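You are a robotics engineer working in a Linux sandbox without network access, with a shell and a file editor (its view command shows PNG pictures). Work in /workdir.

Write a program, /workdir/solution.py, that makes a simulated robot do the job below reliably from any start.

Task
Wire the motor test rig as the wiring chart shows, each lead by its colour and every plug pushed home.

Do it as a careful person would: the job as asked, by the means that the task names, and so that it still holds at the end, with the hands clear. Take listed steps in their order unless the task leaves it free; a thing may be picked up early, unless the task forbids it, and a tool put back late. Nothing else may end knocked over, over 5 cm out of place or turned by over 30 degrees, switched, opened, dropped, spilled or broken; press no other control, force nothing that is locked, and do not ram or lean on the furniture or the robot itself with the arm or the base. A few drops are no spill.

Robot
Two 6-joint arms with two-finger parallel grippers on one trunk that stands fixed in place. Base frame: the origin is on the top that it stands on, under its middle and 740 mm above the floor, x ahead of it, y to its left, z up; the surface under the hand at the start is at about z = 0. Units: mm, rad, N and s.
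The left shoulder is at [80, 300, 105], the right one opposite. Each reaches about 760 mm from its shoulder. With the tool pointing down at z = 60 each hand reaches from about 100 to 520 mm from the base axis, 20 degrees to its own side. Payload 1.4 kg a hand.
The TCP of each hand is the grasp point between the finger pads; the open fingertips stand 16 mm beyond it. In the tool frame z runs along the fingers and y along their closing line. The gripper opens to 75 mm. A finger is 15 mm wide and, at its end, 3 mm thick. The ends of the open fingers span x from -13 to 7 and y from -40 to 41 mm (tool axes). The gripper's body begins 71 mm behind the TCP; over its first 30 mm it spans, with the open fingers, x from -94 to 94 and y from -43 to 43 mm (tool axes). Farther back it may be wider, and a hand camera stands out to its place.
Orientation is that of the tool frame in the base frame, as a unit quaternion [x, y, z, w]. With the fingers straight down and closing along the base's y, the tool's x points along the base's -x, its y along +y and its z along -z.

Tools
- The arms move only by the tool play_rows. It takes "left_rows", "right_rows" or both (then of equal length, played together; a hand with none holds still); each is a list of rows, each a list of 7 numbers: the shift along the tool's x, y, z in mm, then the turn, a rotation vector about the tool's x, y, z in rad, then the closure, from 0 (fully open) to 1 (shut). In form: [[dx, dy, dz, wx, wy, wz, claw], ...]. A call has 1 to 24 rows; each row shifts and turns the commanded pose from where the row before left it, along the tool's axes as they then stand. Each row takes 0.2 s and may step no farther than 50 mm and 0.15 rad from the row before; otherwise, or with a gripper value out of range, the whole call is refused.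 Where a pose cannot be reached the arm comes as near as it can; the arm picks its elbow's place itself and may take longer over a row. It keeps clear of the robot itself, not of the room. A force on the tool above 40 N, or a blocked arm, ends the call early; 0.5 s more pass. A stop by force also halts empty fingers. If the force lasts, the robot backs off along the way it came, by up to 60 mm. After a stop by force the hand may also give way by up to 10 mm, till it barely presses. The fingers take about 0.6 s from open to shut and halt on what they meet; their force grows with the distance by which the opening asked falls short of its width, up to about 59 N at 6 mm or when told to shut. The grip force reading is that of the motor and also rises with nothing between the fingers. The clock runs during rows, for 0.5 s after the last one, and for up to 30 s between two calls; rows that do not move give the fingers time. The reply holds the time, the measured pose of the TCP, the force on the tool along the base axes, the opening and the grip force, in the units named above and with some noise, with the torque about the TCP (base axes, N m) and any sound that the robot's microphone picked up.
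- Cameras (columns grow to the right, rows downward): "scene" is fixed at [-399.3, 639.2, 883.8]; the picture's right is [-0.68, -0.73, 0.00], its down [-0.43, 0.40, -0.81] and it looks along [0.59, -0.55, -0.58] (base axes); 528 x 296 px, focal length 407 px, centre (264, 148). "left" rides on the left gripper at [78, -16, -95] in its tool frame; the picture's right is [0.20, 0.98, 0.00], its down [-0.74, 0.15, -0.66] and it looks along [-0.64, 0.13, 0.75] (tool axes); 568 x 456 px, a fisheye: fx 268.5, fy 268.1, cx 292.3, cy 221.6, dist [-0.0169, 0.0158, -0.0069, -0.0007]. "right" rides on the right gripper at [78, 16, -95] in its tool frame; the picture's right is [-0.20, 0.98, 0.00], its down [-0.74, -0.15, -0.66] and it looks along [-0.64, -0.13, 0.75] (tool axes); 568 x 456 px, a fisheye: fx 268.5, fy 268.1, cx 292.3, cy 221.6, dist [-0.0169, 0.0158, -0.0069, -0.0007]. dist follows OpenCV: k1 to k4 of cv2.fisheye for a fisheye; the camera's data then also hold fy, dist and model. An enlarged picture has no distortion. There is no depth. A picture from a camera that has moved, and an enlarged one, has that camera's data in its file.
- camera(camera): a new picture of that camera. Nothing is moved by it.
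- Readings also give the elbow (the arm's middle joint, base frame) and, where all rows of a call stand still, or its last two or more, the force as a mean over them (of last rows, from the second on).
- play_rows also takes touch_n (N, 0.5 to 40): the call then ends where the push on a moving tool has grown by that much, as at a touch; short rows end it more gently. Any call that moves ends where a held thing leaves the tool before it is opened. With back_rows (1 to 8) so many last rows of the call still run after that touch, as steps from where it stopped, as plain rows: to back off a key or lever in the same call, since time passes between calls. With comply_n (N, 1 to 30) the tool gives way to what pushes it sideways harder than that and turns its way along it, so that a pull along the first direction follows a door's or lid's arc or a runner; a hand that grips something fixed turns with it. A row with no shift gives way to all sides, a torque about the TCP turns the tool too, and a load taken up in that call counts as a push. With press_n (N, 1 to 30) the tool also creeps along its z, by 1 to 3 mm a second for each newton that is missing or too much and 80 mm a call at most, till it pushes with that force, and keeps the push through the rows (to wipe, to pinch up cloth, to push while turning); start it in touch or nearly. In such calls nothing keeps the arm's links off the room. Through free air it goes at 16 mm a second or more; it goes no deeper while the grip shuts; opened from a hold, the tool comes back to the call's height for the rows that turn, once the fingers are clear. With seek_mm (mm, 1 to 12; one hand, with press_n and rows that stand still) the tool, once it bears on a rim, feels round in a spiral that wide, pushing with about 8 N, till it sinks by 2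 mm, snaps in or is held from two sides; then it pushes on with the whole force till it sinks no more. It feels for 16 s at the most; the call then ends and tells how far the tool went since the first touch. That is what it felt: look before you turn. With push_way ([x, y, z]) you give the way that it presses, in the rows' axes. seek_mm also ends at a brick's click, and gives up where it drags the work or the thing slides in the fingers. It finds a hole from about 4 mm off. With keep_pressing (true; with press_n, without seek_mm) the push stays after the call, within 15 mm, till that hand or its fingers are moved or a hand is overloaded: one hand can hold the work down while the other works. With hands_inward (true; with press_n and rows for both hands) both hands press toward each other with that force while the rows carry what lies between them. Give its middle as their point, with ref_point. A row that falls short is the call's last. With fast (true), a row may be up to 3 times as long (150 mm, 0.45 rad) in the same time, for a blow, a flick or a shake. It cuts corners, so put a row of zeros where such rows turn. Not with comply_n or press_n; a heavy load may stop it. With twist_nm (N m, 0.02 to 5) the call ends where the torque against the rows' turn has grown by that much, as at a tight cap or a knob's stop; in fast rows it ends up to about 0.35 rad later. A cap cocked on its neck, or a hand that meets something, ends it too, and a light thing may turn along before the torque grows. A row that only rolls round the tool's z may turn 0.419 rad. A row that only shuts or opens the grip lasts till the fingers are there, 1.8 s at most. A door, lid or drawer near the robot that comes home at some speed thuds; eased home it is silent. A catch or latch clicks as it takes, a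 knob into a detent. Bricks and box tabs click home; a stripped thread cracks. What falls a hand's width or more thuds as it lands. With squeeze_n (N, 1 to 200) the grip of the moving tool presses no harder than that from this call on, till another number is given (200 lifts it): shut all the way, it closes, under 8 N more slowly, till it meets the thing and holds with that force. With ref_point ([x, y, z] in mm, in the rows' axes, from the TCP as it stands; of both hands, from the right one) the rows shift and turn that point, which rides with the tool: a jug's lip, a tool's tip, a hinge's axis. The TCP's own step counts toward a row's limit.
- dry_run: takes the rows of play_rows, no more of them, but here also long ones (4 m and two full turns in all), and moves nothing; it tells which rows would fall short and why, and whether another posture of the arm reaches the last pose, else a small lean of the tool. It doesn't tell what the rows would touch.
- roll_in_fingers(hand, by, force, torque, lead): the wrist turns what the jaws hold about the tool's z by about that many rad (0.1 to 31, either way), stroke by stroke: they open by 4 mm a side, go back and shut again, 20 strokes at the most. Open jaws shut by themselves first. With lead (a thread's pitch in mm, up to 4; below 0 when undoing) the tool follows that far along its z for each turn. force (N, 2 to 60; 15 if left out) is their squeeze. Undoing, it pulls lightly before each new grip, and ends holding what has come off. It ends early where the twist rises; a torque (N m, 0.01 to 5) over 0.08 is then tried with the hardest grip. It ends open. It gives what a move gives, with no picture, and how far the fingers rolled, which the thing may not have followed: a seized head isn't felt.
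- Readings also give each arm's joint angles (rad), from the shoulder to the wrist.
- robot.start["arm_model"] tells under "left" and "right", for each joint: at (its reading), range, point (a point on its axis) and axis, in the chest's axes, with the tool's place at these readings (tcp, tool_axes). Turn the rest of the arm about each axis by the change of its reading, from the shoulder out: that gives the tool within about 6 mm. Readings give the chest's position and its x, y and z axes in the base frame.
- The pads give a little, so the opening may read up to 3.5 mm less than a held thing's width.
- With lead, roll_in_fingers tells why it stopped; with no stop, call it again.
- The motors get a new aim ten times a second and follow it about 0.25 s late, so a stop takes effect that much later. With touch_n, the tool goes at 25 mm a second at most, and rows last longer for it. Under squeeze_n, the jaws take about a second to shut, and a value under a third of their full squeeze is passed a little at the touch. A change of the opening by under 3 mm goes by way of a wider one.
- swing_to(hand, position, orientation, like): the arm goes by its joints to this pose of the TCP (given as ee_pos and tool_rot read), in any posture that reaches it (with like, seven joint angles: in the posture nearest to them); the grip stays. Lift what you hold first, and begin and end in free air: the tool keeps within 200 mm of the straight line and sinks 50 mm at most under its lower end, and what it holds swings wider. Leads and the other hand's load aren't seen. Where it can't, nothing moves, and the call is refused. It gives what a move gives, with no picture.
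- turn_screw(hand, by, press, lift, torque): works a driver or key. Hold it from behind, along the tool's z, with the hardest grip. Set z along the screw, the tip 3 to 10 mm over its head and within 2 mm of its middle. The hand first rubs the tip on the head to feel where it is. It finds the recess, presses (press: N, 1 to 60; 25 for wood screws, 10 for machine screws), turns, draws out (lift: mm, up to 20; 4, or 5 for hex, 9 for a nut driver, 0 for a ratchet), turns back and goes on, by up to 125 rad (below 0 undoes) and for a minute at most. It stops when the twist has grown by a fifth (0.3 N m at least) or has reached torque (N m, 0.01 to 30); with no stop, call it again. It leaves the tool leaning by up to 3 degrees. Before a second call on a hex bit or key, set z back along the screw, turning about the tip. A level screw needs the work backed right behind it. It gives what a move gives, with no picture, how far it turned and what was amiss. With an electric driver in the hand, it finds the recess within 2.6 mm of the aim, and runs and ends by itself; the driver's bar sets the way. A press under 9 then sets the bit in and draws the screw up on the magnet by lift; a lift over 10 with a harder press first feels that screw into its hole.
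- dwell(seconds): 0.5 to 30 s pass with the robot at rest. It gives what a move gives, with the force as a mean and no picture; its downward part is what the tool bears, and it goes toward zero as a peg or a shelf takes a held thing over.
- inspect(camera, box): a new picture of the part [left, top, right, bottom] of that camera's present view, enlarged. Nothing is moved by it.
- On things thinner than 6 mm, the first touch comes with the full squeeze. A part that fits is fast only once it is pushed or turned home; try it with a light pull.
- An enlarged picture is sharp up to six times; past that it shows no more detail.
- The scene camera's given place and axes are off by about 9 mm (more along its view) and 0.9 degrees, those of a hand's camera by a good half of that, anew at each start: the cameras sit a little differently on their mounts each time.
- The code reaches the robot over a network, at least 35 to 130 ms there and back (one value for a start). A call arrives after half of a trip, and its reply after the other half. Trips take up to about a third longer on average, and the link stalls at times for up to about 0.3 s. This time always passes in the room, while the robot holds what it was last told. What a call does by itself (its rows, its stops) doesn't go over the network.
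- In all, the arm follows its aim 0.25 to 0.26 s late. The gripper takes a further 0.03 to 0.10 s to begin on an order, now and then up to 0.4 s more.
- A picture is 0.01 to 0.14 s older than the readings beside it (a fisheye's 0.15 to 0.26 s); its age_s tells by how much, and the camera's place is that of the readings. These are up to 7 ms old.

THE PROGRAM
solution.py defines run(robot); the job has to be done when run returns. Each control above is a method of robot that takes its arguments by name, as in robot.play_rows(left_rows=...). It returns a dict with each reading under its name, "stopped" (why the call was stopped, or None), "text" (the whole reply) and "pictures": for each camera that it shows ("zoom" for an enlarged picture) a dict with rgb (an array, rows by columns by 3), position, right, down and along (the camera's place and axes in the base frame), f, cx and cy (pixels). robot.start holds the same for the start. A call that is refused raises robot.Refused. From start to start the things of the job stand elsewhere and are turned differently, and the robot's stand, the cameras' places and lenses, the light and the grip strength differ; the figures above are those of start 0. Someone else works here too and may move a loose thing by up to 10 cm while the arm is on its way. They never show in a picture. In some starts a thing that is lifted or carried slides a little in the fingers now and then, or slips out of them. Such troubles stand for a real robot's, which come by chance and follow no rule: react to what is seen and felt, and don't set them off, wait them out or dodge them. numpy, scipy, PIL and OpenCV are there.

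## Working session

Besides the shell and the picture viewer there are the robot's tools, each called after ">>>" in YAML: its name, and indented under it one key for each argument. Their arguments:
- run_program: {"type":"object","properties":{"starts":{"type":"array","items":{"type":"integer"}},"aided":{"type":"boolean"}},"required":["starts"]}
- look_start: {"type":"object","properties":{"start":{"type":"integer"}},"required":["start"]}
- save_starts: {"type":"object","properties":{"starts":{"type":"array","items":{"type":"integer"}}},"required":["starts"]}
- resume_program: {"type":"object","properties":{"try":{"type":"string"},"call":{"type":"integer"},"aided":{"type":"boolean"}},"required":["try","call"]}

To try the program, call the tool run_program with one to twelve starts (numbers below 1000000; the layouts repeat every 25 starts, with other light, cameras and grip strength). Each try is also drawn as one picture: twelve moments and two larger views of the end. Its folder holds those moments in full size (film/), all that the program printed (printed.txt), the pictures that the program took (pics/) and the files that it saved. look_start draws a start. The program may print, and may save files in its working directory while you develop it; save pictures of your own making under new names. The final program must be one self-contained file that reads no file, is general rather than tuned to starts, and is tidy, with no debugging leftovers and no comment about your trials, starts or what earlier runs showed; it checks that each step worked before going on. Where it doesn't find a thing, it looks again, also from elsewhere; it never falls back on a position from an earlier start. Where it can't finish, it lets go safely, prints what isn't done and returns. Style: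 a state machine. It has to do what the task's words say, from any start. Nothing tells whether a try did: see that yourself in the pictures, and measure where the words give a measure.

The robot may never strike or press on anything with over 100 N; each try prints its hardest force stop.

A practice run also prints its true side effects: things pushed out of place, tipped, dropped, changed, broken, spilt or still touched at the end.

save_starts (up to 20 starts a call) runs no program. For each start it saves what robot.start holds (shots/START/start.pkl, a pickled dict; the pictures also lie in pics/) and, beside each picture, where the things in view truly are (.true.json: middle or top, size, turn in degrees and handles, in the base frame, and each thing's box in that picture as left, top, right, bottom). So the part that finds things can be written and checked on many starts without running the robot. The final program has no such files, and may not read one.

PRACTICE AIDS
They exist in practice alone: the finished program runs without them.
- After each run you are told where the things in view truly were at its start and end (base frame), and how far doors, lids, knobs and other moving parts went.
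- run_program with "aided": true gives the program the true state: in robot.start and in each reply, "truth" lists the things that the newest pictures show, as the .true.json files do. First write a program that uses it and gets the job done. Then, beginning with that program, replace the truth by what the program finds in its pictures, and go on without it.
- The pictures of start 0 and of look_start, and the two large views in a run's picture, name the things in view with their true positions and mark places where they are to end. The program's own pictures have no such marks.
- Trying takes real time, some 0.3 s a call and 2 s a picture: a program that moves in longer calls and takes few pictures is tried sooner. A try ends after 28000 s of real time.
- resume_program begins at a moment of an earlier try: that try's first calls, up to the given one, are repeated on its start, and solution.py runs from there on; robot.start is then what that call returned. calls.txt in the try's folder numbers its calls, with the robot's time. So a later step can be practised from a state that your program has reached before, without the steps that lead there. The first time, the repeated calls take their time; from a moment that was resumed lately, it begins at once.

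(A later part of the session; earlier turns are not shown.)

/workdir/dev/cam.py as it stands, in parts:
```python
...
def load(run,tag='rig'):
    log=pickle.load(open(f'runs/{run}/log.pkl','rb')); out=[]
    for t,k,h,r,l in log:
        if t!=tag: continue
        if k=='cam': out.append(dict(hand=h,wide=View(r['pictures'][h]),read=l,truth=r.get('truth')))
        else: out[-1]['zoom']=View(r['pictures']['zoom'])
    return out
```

View /workdir/tmp/a.png

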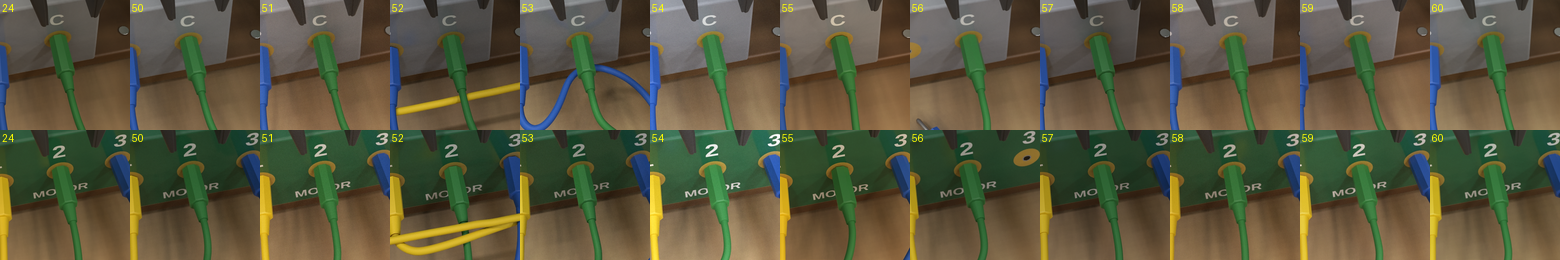

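View /workdir/runs/019_start52/film.png

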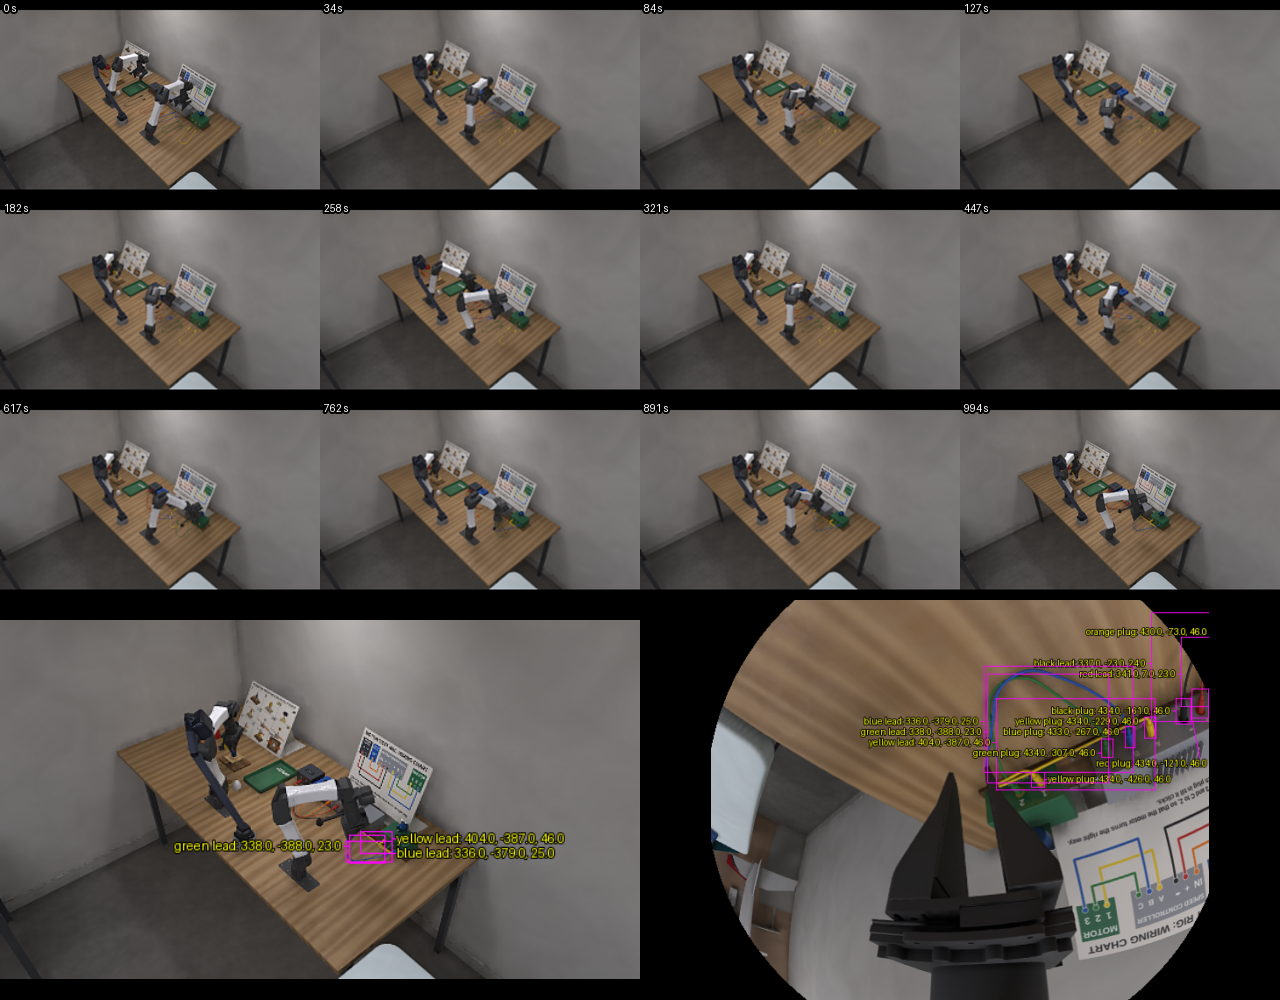

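```bash
cd /workdir && python3 dev/att.py 019_start52 019_start56 019_start51 019_start53 | cut -c1-200
```

```text
== 019_start52
  47 r blu N    (-17,-365,6) h-13 s0 0.9 w0*@-20  W9.8 set_down ->(-80,-380) let_go  
  71 r ora N    (-113,-300,6) h2 s-1 0.9 w0*@-19  W11.0 set_down ->(-155,-330) let_go  
 103 r bla c-   (-93,-31,6) h-7 s-1 0.9 w0@-20  W9.8 push release gap-0.3 0.8 
 154 l bla s-   (-104,-1,6) h70 s-1 0.9 w3@-20  W9.8 push release gap-0.7 0.8 
 199 r red c+   (-40,-204,6) h-6 s0 0.9 w1@-20  W9.8 push release gap-0.2 0.8 
 239 l red s+   (-33,-144,6) h-8 s0 0.9 w0@-20 out11 W9.8 push release gap-0.2 0.7 
 283 r ora tOUT (-119,-253,6) h-1 s0 0.8 w0@-19 out14 W10.9 push release gap0.4 0.8 
 323 r gre N    (-82,-532,6) h-12 s-1 0.9 w0*@-20  W9.9 set_down ->(-130,-570) let_go  
 347 r yel cA   (-50,-591,6) h15 s-1 0.9 w0@-20 out19 W9.8 push release gap-0.1 0.7 
 384 r yel m1   (-58,-635,6) h-46 s-1 0.9 w1@-20  W9.8 push release gap-0.1 0.7 
 421 r gre m2   (-104,-557,6) h-23 s-1 0.9 w0@-20  W9.8 push release gap0.1 0.7 
 458 r blu m3   (-85,-410,6) h-41 s-1 0.9 w3@-20 out39 W9.8 push release gap0.1 0.6 
 513 r blu cB   (-67,-377,6) h58 s-1 0.9 w0@-20  W9.8 push release gap5.7 0.6 STOP@541 ed pose is now the measured
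 553 r gre cC   (-70,-465,6) h39 s-1 0.9 w0@-20  W9.8 push release gap1.6 0.8 
 595 l ora cIN  (-157,-320,6) h-89 s-1 0.9 w3@-19 out28 W10.9 push release gap0.7 0.8 
     627 inspect
        controller B [-6.55 -1.5 ] 0.76 100 yaw 0 1.0
     668 inspect
        controller C [-1.15 0. ] 0.76 90 yaw 0 1.0
        controller A [-1.3 -1.5] 0.54 97 yaw 0 1.0
     700 inspect
        controller C [-1.45 0. ] 0.77 87 yaw 0 1.0
     726 inspect
== 019_start56
  53 r ora N    (-77,-237,6) h32 s0 0.9 w2*@-19  W11.2 set_down ->(-80,-150) let_go  
  81 l red s+   (-30,-131,6) h-13 s0 0.9 w0@-20  W9.6 push release gap-0.5 0.8 
 120 l red c+   (-43,-189,6) h-11 s0 0.9 w1@-20 out34 W9.6 push release gap-0.2 0.8 
 163 l ora cIN  (-66,-282,6) h-20 s0 0.9 w0@-19  W11.2 push push push push push push set_down put_back let_go  
 300 r ora cIN  (-62,-276,6) h-15 s1 0.9 w0@-19  W10.8 push release gap-2.5 0.7 
 343 l ora tOUT (-100,-99,6) h51 s0 0.9 w1@-19  W10.8 push release gap0.6 0.9 
 382 l bla s-   (-78,-7,6) h-12 s0 0.8 w0@-20 out21 W9.6 push release gap-0.3 0.8 
 421 l bla c-   (-89,-67,5) h4 s0 0.9 w3@-17  W9.6 push release gap-0.7 0.8 
 466 r blu cB   (-31,-337,6) h16 s0 0.9 w0@-20  W10.0 push release gap-0.5 0.7 
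 503 r yel cA   (-23,-553,6) h-11 s0 0.9 w0@-20  W9.6 push release gap-0.2 0.7 
 542 r yel m1   (-41,-610,6) h-48 s0 0.9 w1@-20  W9.6 push release gap0.1 0.7 
 581 r gre m2   (-42,-514,6) h0 s-1 0.9 w0@-20  W10.0 push release gap-0.1 0.7 
 618 r gre cC   (-11,-446,6) h2 s0 0.9 w2@-20  W10.0 push release gap0.1 0.7 
     650 search
 698 r blu cB   (-79,-516,7) h-28 s-5 0.9 w0@-19  W9.6 push release gap0.2 0.7 
     730 search
 779 r blu m3   (-79,-668,6) h-33 s-1 0.9 w0@-20  W9.6 push release gap-0.2 0.8 
 840 r gre cC   (-64,-515,7) h-21 s-19 0.8 w0@-18  W10.0 nofit push release gap0.1 0.7 
     877 search
        controller B [-2.5 -1.5] 0.29 140 yaw 0 0.0
        controller B [-3.25 -0.5 ] 0.22 163 yaw 0 0.0
 934 r gre cC   (-57,-511,6) h-35 s-19 0.9 w0@-18  W10.4 nofit push release gap-0.1 0.7 
     967 search
        controller B [-2.35 -1.5 ] 0.28 129 yaw 0 0.0
        controller B [-3.4 -0.5] 0.23 173 yaw 0 0.0
1000 r blu cB   (-37,-418,6) h35 s0 0.9 w29cable*@-90 out107 W2.4 set_down ->(-80,-510) let_go  
1025 r blu cB   (-18,-499,6) h14 s0 0.9 w1@-20  W9.6 push release gap-0.5 0.7 
== 019_start51
  47 r bla c-   (-92,-44,6) h-8 s-1 0.9 w0@-20  W10.0 push release gap-0.5 0.8 
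  98 l bla s-   (-98,2,6) h64 s-1 0.8 w3@-20  W10.0 push release gap-0.7 0.8 
 141 r red c+   (-59,-146,6) h-18 s-1 0.9 w0@-20  W10.0 push release gap-0.3 0.7 
 185 r red s+   (-64,-81,6) h65 s0 0.9 w2@-20  W10.0 push release gap-0.2 0.7 
 227 r blu m3   (-78,-414,7) h21 s-1 0.9 w0@-20 out11 W10.0 push release gap-0.3 0.8 
 265 r blu cB   (-103,-365,6) h70 s-1 0.9 w0@-20  W10.0 push release gap-0.1 0.7 
 305 r yel cA   (-13,-551,6) h-2 s0 0.9 w1@-20  W10.0 push release gap-0.1 0.7 
 349 r yel m1   (-15,-613,6) h-29 s0 0.9 w5@-20  W10.0 push release gap-0.2 0.7 
 388 r gre cC   (-46,-412,7) h7 s-13 0.3 w15cable*@-81 out99 W2.0 set_down ->(-55,-490) let_go  
 412 r gre m2   (-74,-485,6) h-13 s-10 0.9 w0@-19  W10.0 push release gap-0.2 0.7 
 473 r blu cB   (-39,-495,6) h-17 s-18 0.9 w0@-18  W10.0 push release gap-0.1 0.8 
 513 r gre cC   (-122,-365,6) h84 s-1 0.9 w1@-20  W10.0 push release gap0.2 0.7 
     545 search
 587 r ora N    (-53,-295,6) h-39 s0 0.9 w2*@-19  W11.2 set_down ->(-130,-300) let_go  
 611 r ora N    (-123,-317,6) h-44 s0 0.9 w0*@-19  W10.8 set_down ->(-155,-280) let_go  
 635 r ora N    (-148,-295,6) h-39 s0 0.8 w1*@-19  W11.2 set_down ->(-105,-320) let_go  
 659 r ora N    (-106,-325,6) h-19 s0 0.9 w1*@-19  W11.2 set_down ->(-130,-290) let_go  
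 683 r ora N    (-127,-298,6) h-20 s0 0.8 w1*@-19  W11.2 set_down ->(-105,-320) let_go  
 707 r red c+   (-74,-246,6) h-47 s-1 0.9 w36cable*@-77 out56 W2.4 set_down ->(-55,-160) let_go  
 731 r red c+   (-59,-172,6) h-22 s-1 0.9 w0@-20  W10.0 push release gap-0.3 0.7 
 768 r ora cIN  (-104,-322,6) h-23 s0 0.9 w1@-19  W11.2 push release gap0.2 0.8 
 834 r ora tOUT (-72,-218,6) h-15 s1 0.9 w2@-19 out31 W11.2 push release gap0.4 0.8 
 877 l ora cIN  (-146,-284,6) h-63 s0 0.9 w0@-19  W10.8 push release gap0.6 0.9 
     918 inspect
== 019_start53
  53 r yel cA   (-124,-567,8) h-10 s-1 0.9 w0@-20  W9.9 push release gap-0.2 0.7 
  99 r yel m1   (-137,-627,8) h-77 s0 0.9 w0@-20  W9.9 push release gap-0.1 0.7 
 137 r blu N    (-23,-299,6) h-5 s0 0.9 w0*@-20  W9.9 set_down ->(-55,-510) let_go  
 162 r gre m2   (-55,-433,6) h2 s-1 0.9 w0@-20  W9.9 push release gap-0.1 0.7 
 229 l red c+   (-82,-167,6) h3 s-1 0.9 w0@-20  W9.9 push release gap-0.7 0.8 
 267 l red s+   (-84,-105,6) h15 s0 0.9 w4@-20  W9.9 push release gap-0.1 0.8 
 305 l ora N    (-94,-242,8) h-11 s-2 0.9 w1*@-18 out24 W10.9 set_down ->(-80,-140) let_go  
 329 l ora N    (-80,-138,6) h3 s0 0.9 w1*@-19  W10.9 set_down ->(-55,-180) let_go  
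 353 l bla N    (-14,-107,6) h1 s0 0.8 w0*@-20  W9.9 set_down ->(-80,-140) let_go  
 377 l bla N    (-79,-142,6) h-4 s-1 0.8 w0*@-20  W10.2 set_down ->(-55,-120) let_go  
 401 l ora N    (-54,-180,6) h-6 s0 0.9 w1*@-19  W11.2 set_down ->(-80,-150) let_go  
 425 l ora cIN  (-104,-298,6) h-39 s0 0.9 w1@-19  W10.9 push release gap0.2 0.9 
 464 l ora tOUT (-67,-132,6) h25 s-1 0.9 w2@-19  W10.9 push release gap0.4 0.8 
 508 l bla N    (-56,-117,6) h2 s0 0.8 w0*@-20  W9.9 set_down ->(-130,-300) let_go  
 535 r blu m3   (-35,-522,6) h-31 s0 0.9 w0@-20  W10.2 push release gap-0.1 0.8 
 572 r blu cB   (-75,-394,6) h32 s-1 0.9 w0@-20  W9.9 push release gap-0.2 0.7 
 612 r yel cA   (-64,-323,6) h51 s-1 0.9 w0@-20  W9.9 push release gap-0.1 0.7 
 651 r bla c-   (-126,-321,8) h-49 s0 0.8 w2@-20  W9.9 push release gap0.2 0.7 
 691 r gre cC   (-62,-440,6) h59 s-1 0.9 w2@-20 out39 W9.9 push push release gap0.1 0.7 STOP@724 ed pose is now the measured
 757 l bla s-   (-9,-38,6) h44 s-1 0.8 w9@-20  W0.0 let_go  
 777 l bla s-   (-19,-26,6) h53 s0 0.8 w3@-20 out7 W9.9 push release gap0.1 0.8 
     813 inspect
        tester OUT [-1.9 -0.5] 0.87 103 yaw 2 1.0
     835 inspect
        tester OUT [-0.85 -0.5 ] 0.85 101 yaw 0 1.0
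```

```bash
cd /workdir && grep -E "options|  way|spot|crossed" runs/019_start51/notes.txt | awk '$1>=545 && $1<=770' | cut -c1-260; echo; grep -E "options|  way|spot" runs/019_start53/notes.txt | awk '$1>=300 && $1<=430' | cut -c1-260
```

```text
551 817s r crossed {} 
557 826s r crossed {} 
563 836s r crossed {} 
563 836s r options [('tUT', 'ora', [-14.0, -241.0], 9.7), (None, 'ora', [-54.0, -295.0], 12.4), ('cIN', 'ora', [-54.0, -295.0], 16.1), (None, 'ora', [-14.0, -241.0], 17.1)] 
563 836s r   way orange tester OUT right 34.4 False False 32.4 
563 836s r   way orange tester OUT left 34.2 False False 34.8 
563 836s r   way orange None right 30.5 False False 33.6 
563 836s r   way orange None left 28.5 False False 38.5 
563 836s r   way orange controller IN right 35.5 False False 38.8 
563 836s r   way orange controller IN left 33.5 False False 43.8 
563 836s r   way orange None right 29.4 False False 37.9 
563 836s r   way orange None left 29.2 False False 40.7 
576 866s r spot 15.1 [ -55.  -230.     6.2] 0 
587 880s r crossed {'red/ora': [-1, 1]} 
587 880s r options [('c +', 'red', [-59.0, -241.0], 7.0), (None, 'ora', [-54.0, -295.0], 9.9), (None, 'ora', [-19.0, -245.0], 16.1), (None, 'red', [-59.0, -241.0], 22.5), ('tUT', 'ora', [-19.0, -245.0], 39.1)] 
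587 880s r   way red controller + right 11.1 True True 18.1 
587 880s r   way red controller + left 10.4 True True 21.0 
587 880s r   way orange None right 3.6 True False 13.5 
600 898s r spot 4.2 [-130.   -300.      6.52] 0 
611 913s r crossed {'red/ora': [-1, 1]} 
611 913s r options [('c +', 'red', [-63.0, -243.0], 1.1), (None, 'ora', [-20.0, -243.0], 12.3), (None, 'ora', [-124.0, -317.0], 14.1), (None, 'red', [-63.0, -243.0], 16.8), ('tUT', 'ora', [-20.0, -243.0], 33.0)] 
611 913s r   way red controller + right 25.9 True False 20.9 
611 913s r   way red controller + left 25.5 True False 24.4 
611 913s r   way orange None right 13.5 True False 25.8 
611 913s r   way orange None left 13.5 True False 28.6 
611 913s r   way orange None right 0.5 True False 14.6 
624 931s r spot 5.7 [-155.   -280.      6.57] 0 
635 946s r crossed {'red/ora': [-1, 1]} 
635 946s r options [('c +', 'red', [-72.0, -243.0], -0.9), (None, 'ora', [-43.0, -240.0], 14.1), (None, 'red', [-72.0, -243.0], 14.2), (None, 'ora', [-150.0, -295.0], 15.8), ('tUT', 'ora', [-43.0, -240.0], 29.7)] 
635 946s r   way red controller + right 35.7 False False 21.8 
635 946s r   way red controller + left 38.9 False False 26.4 
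635 946s r   way orange None right 21.8 True False 32.6 
635 946s r   way orange None left 21.8 True False 35.3 
635 946s r   way red None right 30.7 False False 35.5 
635 946s r   way red None left 33.9 False False 39.1 
635 946s r   way orange None right 0.8 True False 16.6 
648 966s r spot 4.6 [-105.   -320.      6.46] 0 
659 981s r crossed {} 
659 981s r options [('c +', 'red', [-73.0, -246.0], 0.3), ('tUT', 'ora', [-43.0, -237.0], 13.8), (None, 'red', [-73.0, -246.0], 15.0), (None, 'ora', [-43.0, -237.0], 17.9), (None, 'ora', [-107.0, -325.0], 19.0)] 
659 981s r   way red controller + right 38.6 False False 23.8 
659 981s r   way red controller + left 29.9 False False 24.9 
659 981s r   way orange tester OUT right 16.9 True True 31.1 
659 981s r   way orange tester OUT left 16.9 True True 33.4 
659 981s r   way red None right 33.6 False False 37.1 
659 981s r   way red None left 24.9 False False 37.2 
659 981s r   way orange None right 15.1 True False 33.0 
659 981s r   way orange None left 15.1 True False 35.7 
659 981s r   way orange None right 0.0 True False 19.0 
672 1003s r spot 5.5 [-130.   -290.      6.16] 0 
683 1018s r crossed {'red/ora': [-1, 1]} 
683 1018s r options [('c +', 'red', [-72.0, -246.0], -0.4), (None, 'red', [-72.0, -246.0], 14.5), (None, 'ora', [-47.0, -237.0], 19.9), (None, 'ora', [-129.0, -299.0], 21.8), ('tUT', 'ora', [-47.0, -237.0], 29.8)] 
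683 1018s r   way red controller + right 41.7 False False 24.1 
683 1018s r   way red controller + left 34.5 False False 25.6 
683 1018s r   way red None right 36.7 False False 37.5 
683 1018s r   way red None left 29.5 False False 38.1 
683 1018s r   way orange None right 12.7 True False 32.6 
683 1018s r   way orange None left 12.7 True False 35.3 
683 1018s r   way orange None right 0.0 True False 21.8 
696 1038s r spot 5.0 [-105.   -320.      6.25] 0 
707 1052s r crossed {} 
707 1052s r options [('c +', 'red', [-73.0, -246.0], 0.3), ('tUT', 'ora', [-47.0, -235.0], 13.8), (None, 'red', [-73.0, -246.0], 15.1), (None, 'ora', [-47.0, -235.0], 23.3), (None, 'ora', [-106.0, -324.0], 25.5)] 
707 1052s r   way red controller + right 36.5 False False 23.2 
707 1052s r   way red controller + left 28.6 False False 24.5 
707 1052s r   way orange tester OUT right 22.3 True True 32.9 
707 1052s r   way orange tester OUT left 22.3 True True 35.2 
707 1052s r   way red None right 31.5 False False 36.6 
707 1052s r   way red None left 23.6 False False 36.9 
720 1076s r spot 6.4 [ -55.   -160.     -5.99] 0 
731 1095s r crossed {} 
731 1095s r options [('c +', 'red', [-59.0, -171.0], 0.7), (None, 'red', [-59.0, -171.0], 17.2), (None, 'ora', [-105.0, -323.0], 23.2), ('tUT', 'ora', [-62.0, -213.0], 23.5), (None, 'ora', [-62.0, -213.0], 24.1)] 
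731 1095s r   way red controller + right 8.0 True True 8.7 
731 1095s r   way red controller + left 8.0 True True 12.3 
768 1145s r crossed {} 
768 1145s r options [('tUT', 'ora', [-62.0, -213.0], 2.2), ('cIN', 'ora', [-105.0, -323.0], 9.6), (None, 'ora', [-105.0, -323.0], 22.3), (None, 'ora', [-62.0, -213.0], 24.2)] 
768 1145s r   way orange tester OUT right 14.2 False False 16.7 
768 1145s r   way orange tester OUT left 14.2 False False 18.6 
768 1145s r   way orange controller IN right 0.0 True True 9.6 

305 430s l options [('c C', 'gre', [-26.0, -367.0], 3.6), (None, 'ora', [-93.0, -243.0], 11.6), (None, 'bla', [-12.0, -107.0], 13.9), (None, 'bla', [-17.0, -47.0], 13.9), (None, 'ora', [-105.0, -302.0], 16.3)] 
305 430s l   way green controller C right 28.4 False False 25.2 
305 430s l   way orange None left 0.2 True False 11.7 
318 451s l spot 6.0 [ -80.   -140.      6.05] 0 
329 465s l options [('c C', 'gre', [-26.0, -367.0], 3.0), (None, 'bla', [-13.0, -106.0], 13.8), (None, 'gre', [-26.0, -367.0], 14.5), (None, 'bla', [-17.0, -45.0], 14.7), (None, 'ora', [-104.0, -300.0], 14.8)] 
329 465s l   way green controller C right 28.3 False False 24.5 
329 465s l   way black None left 4.5 True False 18.2 
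329 465s l   way green None right 23.3 False False 34.5 
329 465s l   way black None left 3.9 True False 18.6 
329 465s l   way orange None left 0.2 True False 15.9 
329 465s l   way orange None right 1.6 True False 17.4 
329 465s l   way orange None left 0.1 True False 15.8 
342 487s l spot 6.8 [ -55. -180.    6.] 0 
353 501s l options [('c C', 'gre', [-26.0, -366.0], 2.5), (None, 'bla', [-13.0, -106.0], 13.2), (None, 'gre', [-26.0, -366.0], 13.9), (None, 'bla', [-18.0, -46.0], 14.2), ('c B', 'blu', [-77.0, -351.0], 15.7)] 
353 501s l   way green controller C right 27.3 False False 23.7 
353 501s l   way black None left 2.4 True False 15.5 
353 501s l   way green None right 22.3 False False 33.6 
353 501s l   way black None left 3.6 True False 17.8 
366 523s l spot 7.0 [ -80.   -140.      5.56] 0 
377 536s l options [('c C', 'gre', [-26.0, -366.0], 2.3), (None, 'gre', [-26.0, -366.0], 13.7), ('c B', 'blu', [-77.0, -351.0], 15.6), (None, 'yel', [-54.0, -313.0], 15.8), ('c A', 'yel', [-54.0, -313.0], 15.9)] 
377 536s l   way green controller C right 28.9 False False 24.0 
377 536s l   way green None right 23.9 False False 33.9 
377 536s l   way blue controller B right 8.2 True True 24.8 
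377 536s l   way yellow None left 12.3 True False 29.8 
377 536s l   way yellow None right 10.4 True False 27.2 
377 536s l   way yellow controller A left 12.9 True True 32.7 
377 536s l   way yellow controller A right 10.4 True True 27.4 
377 536s l   way blue None left 8.8 True False 27.8 
377 536s l   way blue None right 8.2 True False 25.8 
377 536s l   way black None left 4.9 True False 22.1 
377 536s l   way black None left 0.0 True False 17.2 
390 562s l spot 8.5 [ -55.   -120.      6.44] 0 
401 575s l options [('c C', 'gre', [-26.0, -366.0], 2.3), (None, 'gre', [-26.0, -366.0], 15.4), ('c B', 'blu', [-77.0, -351.0], 15.8), (None, 'yel', [-54.0, -313.0], 15.9), ('c A', 'yel', [-54.0, -313.0], 15.9)] 
401 575s l   way green controller C right 26.8 False False 23.4 
401 575s l   way green None right 21.8 False False 35.0 
401 575s l   way blue controller B right 11.8 True True 28.6 
401 575s l   way yellow None left 14.6 True False 32.2 
401 575s l   way yellow None right 12.4 True False 29.3 
401 575s l   way yellow controller A left 15.2 True True 35.0 
401 575s l   way yellow controller A right 12.4 True True 29.3 
401 575s l   way blue None left 12.4 True False 31.5 
401 575s l   way blue None right 11.8 True False 29.6 
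401 575s l   way black supply - left 2.3 True True 19.8 
401 575s l   way black controller - left 0.0 True True 19.1 
401 575s l   way blue motor 3 right 0.4 True True 19.3 
401 575s l   way orange None left 0.1 True False 19.1 
401 575s l   way orange None left 0.0 True False 18.3 
414 602s l spot 6.8 [ -80.   -150.      6.72] 0 
425 615s l options [('c C', 'gre', [-26.0, -366.0], 2.9), (None, 'gre', [-26.0, -366.0], 14.3), ('c B', 'blu', [-77.0, -351.0], 16.1), (None, 'yel', [-54.0, -313.0], 16.3), ('c A', 'yel', [-54.0, -313.0], 16.5)] 
425 615s l   way green controller C right 27.6 False False 24.1 
425 615s l   way green None right 22.6 False False 34.1 
425 615s l   way blue controller B right 10.6 True True 27.6 
425 615s l   way yellow None left 11.4 True False 29.4 
425 615s l   way yellow None right 9.8 True False 27.1 
425 615s l   way yellow controller A left 12.0 True True 32.4 
425 615s l   way yellow controller A right 9.8 True True 27.3 
425 615s l   way blue None left 10.8 True False 30.4 
425 615s l   way blue None right 10.6 True False 28.9 
425 615s l   way orange controller IN left 0.1 True True 18.6 
425 615s l   way black supply - left 4.6 True True 22.7 
```

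```bash
cd /workdir && awk '$1>=185 && $1<=290' runs/019_start56/notes.txt | grep -E "in hand|miss|push|spot" | cut -c1-170 | head -70
```

```text
185 244s l miss [ 0.22 -0.47  0.81] [-0.3   0.28 -0.18] 
186 245s l miss [-0.95 -0.22 -0.57] [ 0.05 -0.07 -0.13] 
186 245s l STATE push orange controller IN 
187 246s l push 2 short 5.0 [ 5.    0.32 -0.33  0.2   0.05  0.33] [0.8, -2.0, 0.2] False 
188 247s l push 4 short 1.7 [ 1.71  0.98 -2.91  0.49  0.55 -0.03] [-3.4, 2.6, -0.2] False 
189 249s l push 7 short 0.9 [ 0.88  0.99 -1.97  0.03  0.3   0.13] [-8.7, 3.7, 0.6] False 
190 250s l push 10 short 0.2 [ 0.18  0.87 -2.01  0.33  0.41  0.02] [-7.2, -1.5, 0.7] False 
191 252s l push 13 short -0.8 [-0.83  0.74 -2.12  0.59  0.41  0.01] [-10.6, 0.4, -2.6] False 
192 253s l push 16 short -1.9 [-1.93  0.83 -1.22  0.78  0.56 -0.14] [-12.6, 1.9, -3.8] False 
193 254s l push 19 short -2.7 [-2.75  0.62 -1.54  0.88  0.67 -0.35] [-12.7, 0.0, -4.8] False 
194 256s l push 22 short -3.7 [-3.75  0.41 -1.33  0.77  0.92 -0.39] [-18.7, 1.4, -6.0] False 
195 257s l pushed [-4.14  0.42 -1.41  0.57  1.17 -0.49] [-22.0, 6.6, -7.2] False 
199 264s l in hand [ 5.42  0.   -3.09  0.   15.96  0.  ] 0.81 10.8 
202 267s l miss [ 5.73 -0.58 -2.76] [0.22 0.12 0.15] 
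205 269s l miss [ 0.01 -0.31  0.25] [0.07 0.05 0.11] 
205 269s l STATE push orange controller IN 
206 270s l push 2 short 4.6 [ 4.56  0.74  0.84 -0.05  0.07  0.06] [-2.5, 1.6, 0.6] False 
207 272s l push 4 short 0.8 [ 0.75  1.6  -0.54  0.14  0.43 -0.1 ] [-3.3, 2.3, -0.4] False 
208 273s l push 7 short -0.6 [-0.58  1.5   0.39 -0.01  0.07 -0.04] [-6.0, 1.5, -1.1] False 
209 275s l push 10 short -1.5 [-1.47  1.16 -0.05  0.19  0.29  0.06] [-6.5, -1.6, -2.7] False 
210 276s l push 13 short -1.9 [-1.88  1.08 -0.21  0.23  0.28 -0.3 ] [-12.0, 4.0, -4.4] False 
211 277s l push 16 short -2.7 [-2.68  0.85 -0.34  0.03  0.69 -0.14] [-11.5, -2.4, -0.3] False 
212 279s l push 19 short -3.3 [-3.28  0.96 -0.73 -0.07  0.95 -0.19] [-16.1, -0.3, 0.6] False 
213 280s l push 22 short -4.1 [-4.07  0.44 -0.92  0.13  1.2  -0.35] [-18.8, -3.6, -0.4] False 
214 281s l pushed [-4.56  0.75 -1.19 -0.08  1.3  -0.7 ] [-27.4, 7.3, -3.1] False 
218 288s l in hand [-0.58  0.   -1.59  0.   15.96  0.  ] 0.81 10.8 
221 292s l miss [ 4.49  0.8  -1.21] [ 0.13 -0.04 -0.02] 
222 293s l miss [ 0.95 -0.88  0.26] [ 0.02 -0.13 -0.07] 
223 294s l miss [-0.07  0.14  0.91] [-0.22  0.13  0.45] 
224 295s l miss [-0.05  1.31 -1.19] [-0.23  0.02  0.2 ] 
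225 296s l miss [-0.37 -0.65  1.29] [ 0.21  0.01 -0.22] 
226 297s l STATE push orange controller IN 
227 298s l push 2 short 7.0 [ 6.99  0.01  0.75 -0.34 -0.37  0.41] [-3.5, 1.1, -0.6] False 
228 299s l push 4 short 6.6 [ 6.6   0.    0.82 -0.14  0.03  0.25] [0.1, -0.6, -0.7] False 
229 300s l push 7 short 6.0 [ 5.99 -0.01  0.74 -0.14 -0.12  0.25] [-4.9, 1.3, -1.5] False 
230 302s l push 10 short 4.6 [ 4.58 -0.01  0.92 -0.05  0.03  0.04] [-7.3, -0.3, -2.1] False 
231 303s l push 13 short 3.8 [ 3.76 -0.52  0.74 -0.14 -0.01  0.25] [-13.1, 0.1, -1.0] False 
232 305s l push 16 short 2.9 [ 2.86 -0.95  0.13 -0.05  0.04  0.3 ] [-12.4, -6.0, 0.9] False 
232 305s l pushed [ 2.86 -0.95  0.13 -0.05  0.04  0.3 ] [-12.4, -6.0, 0.9] False 
236 310s l in hand [ 5.42  0.   -3.09  0.   15.96  0.  ] 0.82 10.8 
239 313s l miss [ 5.12 -0.27 -1.56] [ 0.03 -0.    0.01] 
240 315s l miss [ 0.36 -1.05  0.09] [-0.08 -0.04 -0.03] 
241 316s l miss [-0.43 -0.16  0.41] [-0.09 -0.04 -0.03] 
241 316s l STATE push orange controller IN 
242 317s l push 2 short 4.2 [4.22 1.01 0.3  0.1  0.13 0.07] [-1.8, 1.0, 1.8] False 
243 318s l push 4 short 0.5 [ 0.52  1.68 -1.1   0.25  0.64  0.02] [-0.9, 0.3, 0.8] False 
244 320s l push 7 short -0.8 [-0.79  1.35 -0.22  0.3   0.54  0.43] [-3.9, -2.9, 0.9] False 
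245 321s l push 10 short -1.6 [-1.6   1.46 -0.42  0.1   0.75  0.33] [-7.6, -2.0, 1.1] False 
246 323s l push 13 short -2.3 [-2.31  1.44 -1.12  0.09  0.65  0.08] [-13.4, 2.0, -0.7] False 
247 324s l push 16 short -3.0 [-3.    1.13 -1.51  0.34  0.9   0.07] [-17.0, 1.9, -2.1] False 
248 325s l push 19 short -3.4 [-3.39  1.13 -1.79  0.04  1.16  0.18] [-16.2, -1.2, 0.6] False 
249 327s l push 22 short -3.9 [-3.89  1.23 -1.68  0.19  1.36 -0.13] [-19.4, 1.8, 0.7] False 
250 328s l pushed [-4.91  1.33 -2.3   0.34  1.26 -0.18] [-24.5, 2.6, -1.7] False 
254 335s l in hand [ 5.42  0.   -3.34  0.   15.96  0.  ] 0.81 10.8 
257 338s l miss [ 4.33  0.58 -1.1 ] [0.15 0.39 0.59] 
258 340s l miss [ 0.61  0.6  -0.36] [0.13 0.14 0.08] 
258 340s l STATE push orange controller IN 
259 341s l push 2 short 3.5 [ 3.54  0.28  0.38  0.    0.05 -0.22] [-3.0, 2.2, 0.0] False 
260 342s l push 4 short 0.8 [ 0.83  0.75 -0.1  -0.05  0.05 -0.11] [-1.5, -0.1, -0.4] False 
261 344s l push 7 short -0.7 [-0.7   0.45  0.41  0.04  0.01 -0.32] [-5.0, 2.2, -0.2] False 
262 345s l push 10 short -1.3 [-1.3   0.24  0.52 -0.16  0.16 -0.16] [-6.1, -2.1, 0.3] False 
263 346s l push 13 short -2.1 [-2.09  0.22 -0.16 -0.01  0.41 -0.47] [-8.3, -1.3, -1.2] False 
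264 348s l push 16 short -2.8 [-2.8  -0.1  -0.5   0.13  0.42 -0.52] [-13.6, -2.2, -1.7] False 
265 349s l push 19 short -3.6 [-3.61  0.03 -0.77 -0.07  0.42 -0.62] [-18.0, 0.6, -2.5] False 
266 351s l push 22 short -4.1 [-4.1   0.01 -1.08  0.22  0.77 -0.99] [-19.9, 0.2, -3.0] False 
266 351s l pushed [-4.1   0.01 -1.08  0.22  0.77 -0.99] [-19.9, 0.2, -3.0] False 
270 357s l in hand [ 5.42  0.   -3.34  0.   15.96  0.  ] 0.82 10.8 
273 360s l miss [ 4.15  0.02 -1.46] [-0.21  0.02 -0.27] 
274 362s l miss [ 0.23 -0.58  1.05] [ 0.14 -0.37  0.03] 
275 363s l miss [0.1  0.85 0.1 ] [-0.01  0.03  0.08] 
```

```bash
cd /workdir && awk '$1>=160 && $1<=186' runs/019_start56/notes.txt | cut -c1-190; python3 dev/sheet.py 019_start56 181 184 199 204 218 236 -c 3 -w 480 2>&1 | tail -3
```

```text
163 216s l over -237.81965662018342 [334, 308, 403] 
163 216s l seen black [(0.73, array([-79.,  -6.,   6.]), -11, 0), (0.66, array([-92., -63.,   4.]), 9, -19), (0.45, array([-94., -20.,  21.]), -53, 32)] 
163 216s l seen orange [(0.91, array([ -67., -282.,    6.]), -20, 0), (0.86, array([ -96., -143.,    6.]), 47, -18)] 
163 216s l seen yellow [(0.69, array([ -29., -542.,   14.]), 15, 18), (0.44, array([-100., -503.,   50.]), -22, -12), (0.4, array([ -46., -535.,   23.]), 24, 38)] 
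163 216s l seen blue [(0.92, array([ -13., -396.,    6.]), 15, 0), (0.89, array([ -30., -338.,    6.]), 16, 0)] 
163 216s l seen green [(0.94, array([ -42., -454.,    6.]), 0, 0), (0.91, array([ -42., -515.,    6.]), -1, 0)] 
163 216s l crossed {'blu/gre': [-1, 1]} 
163 216s l STATE choose red controller + 
163 216s l options [('cIN', 'ora', [-67.0, -282.0], 14.5), ('m 3', 'blu', [-13.0, -396.0], 16.5), ('c -', 'bla', [-92.0, -63.0], 17.1), ('c C', 'gre', [-42.0, -454.0], 18.2), (None, 'ora', [
163 216s l   way orange controller IN left 0.0 True True 15.2 
163 216s l STATE approach orange controller IN 
168 225s l hover [ -66.36 -281.74    6.  ] -20 0 0.86 0.95 367 405 [0.43 0.82 0.  ] 
168 225s l way 0.4 True True [-18.71   0.    -4.7 ] 
168 225s l STATE grasp orange controller IN 
168 225s l past [ 8.45 -3.1   0.  ] out 0 
173 230s l low [ 1.08  0.66 -0.07] 0.98 59 303 err [ 1.96  0.17 -3.84] 
175 233s l shut err [-0.57  0.64 -0.59] 11.2 
175 233s l STATE lift orange controller IN 
176 235s l STATE carry orange controller IN 
177 238s l STATE check_grip orange controller IN 
179 238s l in hand [ 5.42  0.   -3.09  0.   15.96  0.  ] 0.83 10.8 
179 238s l STATE line_up orange controller IN 
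182 241s l miss [ 6.03  0.82 -0.77] [ 0.11 -0.09 -0.24] 
183 242s l miss [-0.04 -0.37  0.91] [-0.05 -0.22  0.08] 
184 243s l miss [-0.63  1.49  0.32] [ 0.11 -0.07  0.28] 
185 244s l miss [ 0.22 -0.47  0.81] [-0.3   0.28 -0.18] 
186 245s l miss [-0.95 -0.22 -0.57] [ 0.05 -0.07 -0.13] 
186 245s l STATE push orange controller IN 
```

View /workdir/tmp/a.png

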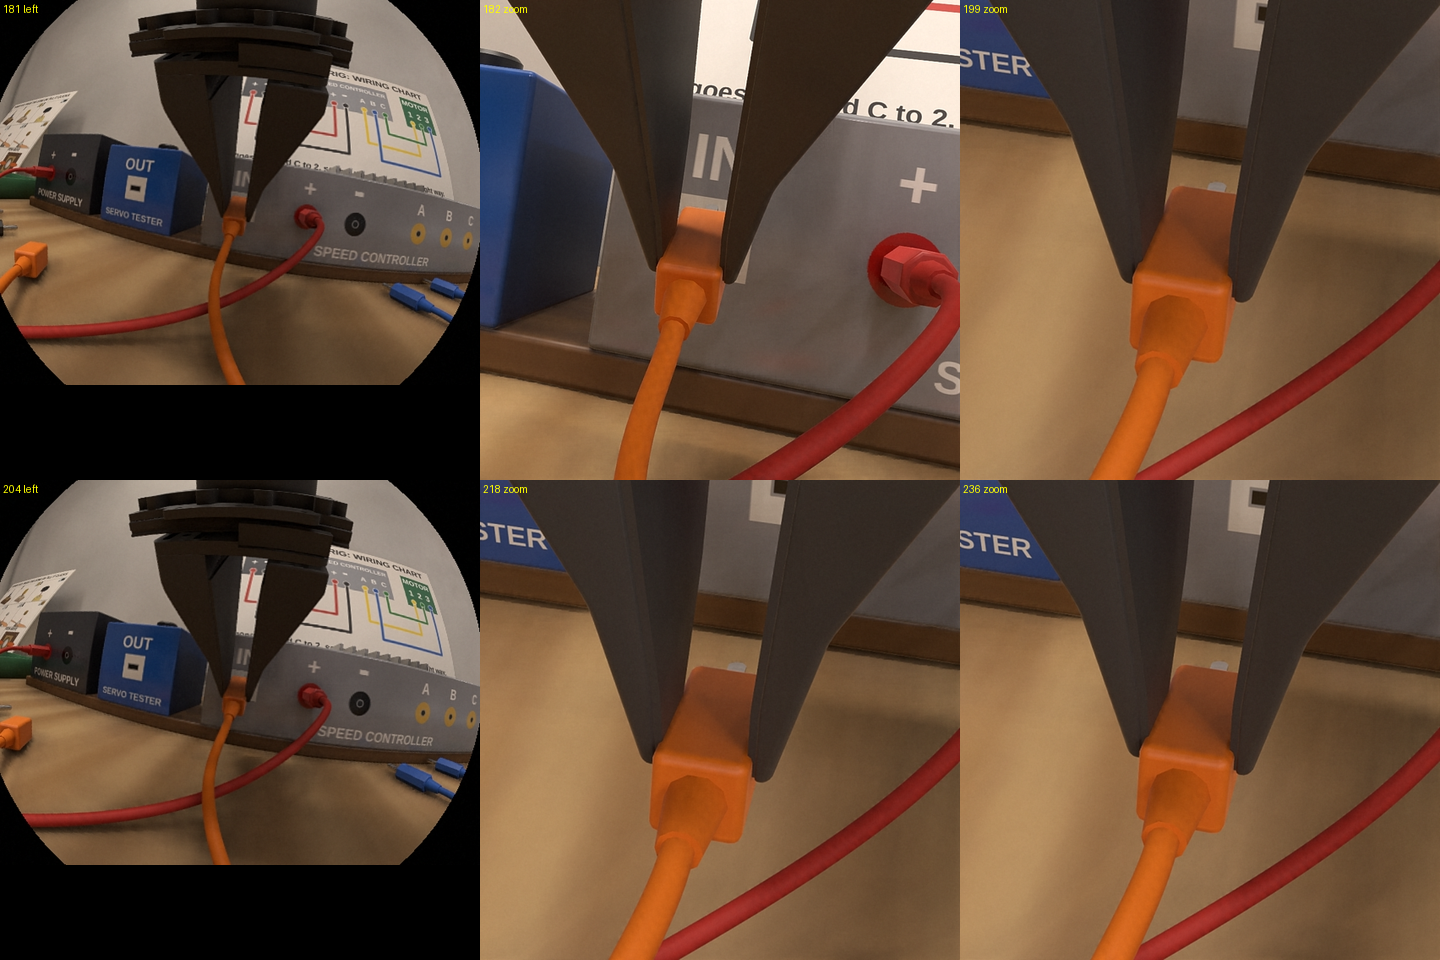

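```bash
cd /workdir && cat tmp/lib.py; echo ----; cat tmp/inh5.py; echo ----; cat tmp/inh3.py | head -40
```

```text
import pickle,time,sys,os,json
from PIL import Image
src=''.join(open(f'/workdir/src/{n}.py').read() for n in ('a_geom','b_rig','c_plug','d_model') if os.path.exists(f'/workdir/src/{n}.py')); exec(src)
np.set_printoptions(suppress=True,linewidth=200,precision=2)
def survey(run):
    log=[l for l in pickle.load(open(f'runs/{run}/log.pkl','rb')) if l[0]=='rig']
    st=pickle.load(open(f"shots/{run.split('start')[1]}/start.pkl",'rb')); M={}; out=[]
    for h in HANDS:
        read=Pose(st[h+'_ee_pos'],Rotation.from_quat(st[h+'_tool_rot']).as_matrix())
        m=M[h]=HandModel(Chain(st['arm_model'][h],st['chest position']),read.inv()*View(st['pictures'][h]).as_read); m.ok=False
        L=[(log[i],log[i+1]) for i in range(0,len(log),2) if log[i][2]==h][::-1]; L[0],L[1]=L[1],L[0]
        for rep in range(2):
          for (t,k,_,r,l),z in L:
            v=View(r['pictures'][h]); q=np.array(l[h+'_joint angles'])[m.chain.joints]; read=v.as_read*m.nominal_seat.inv()
            n=m.follow(v,q,afresh=not m.ok); m.ok=True
            v.tool=m.tool(read,q); v.camera=v.tool*m.seat(); v.n=n; v.hand=h; v.rgb=r['pictures'][h]['rgb']; v.read=read; v.q=q
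            v.zoom=View(z[3]['pictures']['zoom']); v.zoom.camera=v.camera; v.zoom.tool=v.tool; v.zoom.rgb=z[3]['pictures']['zoom']['rgb']
            if rep: out.append(v)
    return M,out
def ray(v,u):
    m=(np.asarray(u,float)-v.centre)/v.focal
    if v.dist is None: return unit(np.r_[m,1])
    d=np.linalg.norm(m); th=d
    for _ in range(6): th=d/np.polyval([*v.dist[::-1],1],th**2)
    return np.r_[m*np.sin(th)/d,np.cos(th)]
def draw_plug(im,v,cam,plug,colour,col=(255,0,255),S=1):
    sh=shape_of(colour); ic=cam.inv()*plug; pts=outline(sh,ic.inv().p)[0]
    for u in v.pixel(ic(np.r_[pts,[[sh.pin,0,0]]])): cv2.circle(im,tuple(int(round(x)) for x in (u+.5)*S-.5),1,col,-1)
def calls(run):
    f=open(f'/workdir/runs/{run}/calls.pkl','rb'); start=pickle.load(f); out=[]
    pics=sorted(p for p in os.listdir(f'/workdir/runs/{run}/pics') if p.endswith('.png') and not p.startswith('000'))
    pics.sort(key=lambda p:int(p.split('_')[0]))
    while True:
        try: c=pickle.load(f)
        except EOFError: break
        if not isinstance(c[2],str):
            for k,p in c[2]['pictures'].items(): p['file']=f'/workdir/runs/{run}/pics/'+pics.pop(0)
        out.append(c)
    return start,out
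def pic(p): return dict(p,rgb=np.array(Image.open(p['file']).convert('RGB')))
def load_views(f='tmp/Vall.pkl'):
    Vs=[]
    for d in pickle.load(open(f,'rb')):
        v=View.__new__(View); v.__dict__=d; z=View.__new__(View); z.__dict__=d['zoom']; v.zoom=z; Vs.append(v)
    return Vs
def looks(run):
    """[(call, View)] with camera poses as the program had them"""
    st,C=calls(run); f=open(f'/workdir/runs/{run}/looks.pkl','rb'); out=[]
    while True:
        try: n,hand,p,R,tp,tR,wood,fit,width,state=pickle.load(f)
        except EOFError: break
        out.append(dict(n=n,hand=hand,camera=Pose(p,R),tool=Pose(tp,tR),wood=wood,fit=fit,width=width,state=state,pic=list(C[n-1][2]['pictures'].values())[0],wide=list(C[n-1-(C[n-1][0]=='inspect')][2]['pictures'].values())[0]))
    return out
def view_of(l,key='pic'):
    p=pic(l[key]); v=View(p); v.rgb=p['rgb']; v.camera=l['camera']; v.tool=l['tool']; v.wood=l['wood']
    seat=(l['tool'].inv()*l['camera']).inv()
    v=v.without([seat(x) for x in hand_parts(l['width'])],2.0 if v.dist is not None else .5); w=l['wood']; find_colours(v,w if w is not None else table_tint(v)); return v
exec(open('/workdir/src/e_arm.py').read())
def mosaic(vs,x0=0,x1=-380,y0=130,y1=-760,res=1.0,z=3):
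    xs,ys=np.arange(x0,x1,-res),np.arange(y0,y1,-res); T=np.stack(np.broadcast_arrays(xs[:,None],ys[None],z),-1)
    best=np.zeros(T.shape[:2]); out=np.zeros(T.shape,np.uint8)
    for v in vs:
        u=v.pixel(v.camera.inv()(T)); w=sample(v.clear,u)*unit(v.camera.p-T)[...,2]; m=w>best; best[m]=w[m]; out[m]=sample(v.rgb,u)[m]
    return out

RGB=dict(red=(255,0,0),orange=(255,140,0),yellow=(255,255,0),green=(0,200,0),blue=(60,100,255),black=(0,0,0))
def draw_scene(sc,y0,plugs=(),lines=(),W=640,S=1.0,photo=True):
    """top view: photo mosaic | cloud, brightness by height"""
    m=mosaic(sc.views,x0=0,x1=-350,y0=y0,y1=y0-W,res=1/S).copy(); im=np.full_like(m,150)
    P=lambda p:(int((y0-p[1])*S),int(-p[0]*S))
    pts=sorted(((p[2],c,p) for c,cl in sc.clouds.items() for p in cl),key=lambda t:t[0])
    for z,c,p in pts:
        k=min(1,max(0,(z-8)/70)); cv2.circle(im,P(p),max(1,int(S)),tuple(float(a*(1-k)+255*k) for a in RGB[c]),-1)
    for c,pl in plugs:
        for t in (m,im): cv2.line(t,P(pl(-26*X)),P(pl.p),(255,0,255),1); cv2.circle(t,P(pl.p),2,(255,255,255),-1)
    for ln in lines: cv2.polylines(im,[np.array([P(p) for p in ln],np.int32)],False,(255,255,255),1)
    return m,im
----
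exec(open('/workdir/tmp/lib.py').read()); exec(open('/workdir/src/f_plan.py').read())
cases={(c['run'],c['n']):c for c in pickle.load(open('tmp/inh3.pkl','rb'))}; ims=[]
for key in [('018_start12',315),('018_start12',375),('017_start8',723),('017_start8',778),('018_start17',496),('017_start7',178)]:
    c=cases[key]; l={l['n']:l for l in looks(key[0])}[key[1]]; v=view_of(l); held=Pose(*c['held']); seat=l['tool'].inv()*l['camera']
    b,sb=sharpest(v,seat,c['c'],held,*slips(held),in_hand=True); sh=shape_of(c['c'])
    im=np.clip(v.rgb*1.4,0,255).astype(np.uint8); im2=im.copy(); im2[v.masks[c['c']]>0.5]=(255,255,0); im2[v.bare>0.5]=(0,120,0); im2[v.clear<0.5]=0
    for pose,col in((held*Pose().nudged(b),(0,255,255)),):
        for x,cc in ((0,(0,255,0)),(-sh.body,col)):
            for u in v.pixel((seat.inv()*pose)(sh.rim+x*X)): cv2.circle(im,tuple(int(round(t)) for t in u),1,cc,-1)
    u=v.pixel((seat.inv()*held)(-15*X)).astype(int); s=(slice(u[1]-128,u[1]+128),slice(u[0]-128,u[0]+128))
    ims.append(np.vstack([x[s][::-1,::-1] for x in (im,im2)])); print(key,np.round([b[0],b[2],b[4]*57],1),sb)
Image.fromarray(np.hstack(ims)).save('tmp/a.png')
----
# collects in-hand cases
exec(open('/workdir/tmp/lib.py').read()); exec(open('/workdir/src/f_plan.py').read())
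import re,glob
out=[]
for r in sorted(glob.glob('runs/017_start*')+glob.glob('runs/018_start*')):
    run=r[5:]; L={l['n']:l for l in looks(run)}; cur=None
    for line in open(r+'/notes.txt'):
        w=line.split()
        if len(w)<5 or not w[0].isdigit(): continue
        num=[float(x) for x in re.findall(r'-?\d+\.?\d*(?:e-?\d+)?',' '.join(w[4:]).split('STOP')[0])]
        if w[3:5]==['STATE','approach']: c=w[5]; k=0
        if w[3]=='hover': head,slope=num[3:5]
        if w[3]=='way': tip=np.array(num[-3:])
        if w[3]=='low': low=L[int(w[0])]['tool']
        if w[3]=='shut': err=np.array(num[:3])
        if w[3]=='in':
            l=L[int(w[0])]; R=turn(np.radians(head)*Z)@turn(-np.radians(slope)*Y); e=R.T@err
            h=between_fingers(Pose(R=low.R.T@R)); held=Pose((FINGERTIP*(1,0,1)-h.R@(tip-e*(1,0,1)))*(1,0,1),h.R)
            cur=dict(run=run,n=int(w[0]),c=c,k=k,was=[num[i] for i in (0,2,4,6)],held=(held.p,held.R),ok=None); k+=1; out.append(cur)
        if w[3]=='pushed' and cur and cur['ok'] is None: cur['ok']='True' in line
pickle.dump(out,open('tmp/inh3.pkl','wb')); print(len(out))
```

```bash
cd /workdir && sed -i "s#glob.glob('runs/017_start\*')+glob.glob('runs/018_start\*')#glob.glob('runs/017_start*')+glob.glob('runs/018_start*')+glob.glob('runs/019_start*')#" tmp/inh3.py && python3 tmp/inh3.py && python3 - <<'E'
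import pickle,numpy as np
C=pickle.load(open('/workdir/tmp/inh3.pkl','rb'))
for c in C:
    if c['run'].startswith('019') and (abs(c['was'][2])>5 or not c['ok'] or c['was'][3]<0.62): print(c['run'],c['n'],c['c'],c['k'],c['was'],c['ok'])
print(sum(c['run'].startswith('019') for c in C))
E
sed -i "s/for key in \[.*\]:/for key in [('019_start56',179),('019_start56',199),('019_start56',218),('019_start56',316),('019_start56',359)]:/" tmp/inh5.py; grep "in hand" runs/019_start56/notes.txt | cut -c1-100 | head -12
```

```text
485
019_start24 480 red 0 [-0.03, 0.88, -1.0, 0.54] True
019_start50 586 yellow 0 [3.03, -3.17, 7.98, 0.53] True
019_start53 707 green 0 [5.9, 2.18, -2.99, 0.84] False
019_start55 455 yellow 0 [-0.51, 5.83, -28.93, 0.62] False
019_start55 476 yellow 1 [3.08, 0.44, 2.99, 0.51] False
019_start55 496 yellow 2 [3.1, 0.23, 4.99, 0.44] None
019_start56 179 orange 0 [5.42, -3.09, 15.96, 0.83] False
019_start56 199 orange 1 [5.42, -3.09, 15.96, 0.81] False
019_start56 218 orange 2 [-0.58, -1.59, 15.96, 0.81] False
019_start56 236 orange 3 [5.42, -3.09, 15.96, 0.82] False
019_start56 254 orange 4 [5.42, -3.34, 15.96, 0.81] False
019_start56 270 orange 5 [5.42, -3.34, 15.96, 0.82] False
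019_start56 856 green 0 [5.72, 1.61, -4.99, 0.44] True
019_start56 950 green 0 [3.04, -0.25, 2.0, 0.51] True
019_start57 265 orange 0 [3.0, 0.0, 0.0, 0.84] False
019_start57 283 orange 1 [3.0, 0.0, 0.0, 0.84] False
019_start57 343 orange 0 [2.63, 3.34, -5.98, 0.69] True
019_start60 327 black 0 [5.53, 6.62, -8.98, 0.53] None
019_start60 522 orange 0 [0.03, 0.39, 1.0, 0.77] False
170
97 138s l in hand [0.   0.   0.25 0.   0.   0.  ] 0.85 9.6 
136 188s l in hand [0.   0.   0.25 0.   0.   0.  ] 0.85 9.6 
179 238s l in hand [ 5.42  0.   -3.09  0.   15.96  0.  ] 0.83 10.8 
199 264s l in hand [ 5.42  0.   -3.09  0.   15.96  0.  ] 0.81 10.8 
218 288s l in hand [-0.58  0.   -1.59  0.   15.96  0.  ] 0.81 10.8 
236 310s l in hand [ 5.42  0.   -3.09  0.   15.96  0.  ] 0.82 10.8 
254 335s l in hand [ 5.42  0.   -3.34  0.   15.96  0.  ] 0.81 10.8 
270 357s l in hand [ 5.42  0.   -3.34  0.   15.96  0.  ] 0.82 10.8 
316 426s r in hand [3.01 0.   0.15 0.   1.   0.  ] 0.77 10.8 
359 488s l in hand [0.02 0.   0.14 0.   1.   0.  ] 0.87 10.8 
398 538s l in hand [-0.03  0.    0.38 -0.   -1.   -0.  ] 0.87 9.6 
437 590s l in hand [0. 0. 0. 0. 0. 0.] 0.85 9.6 
```

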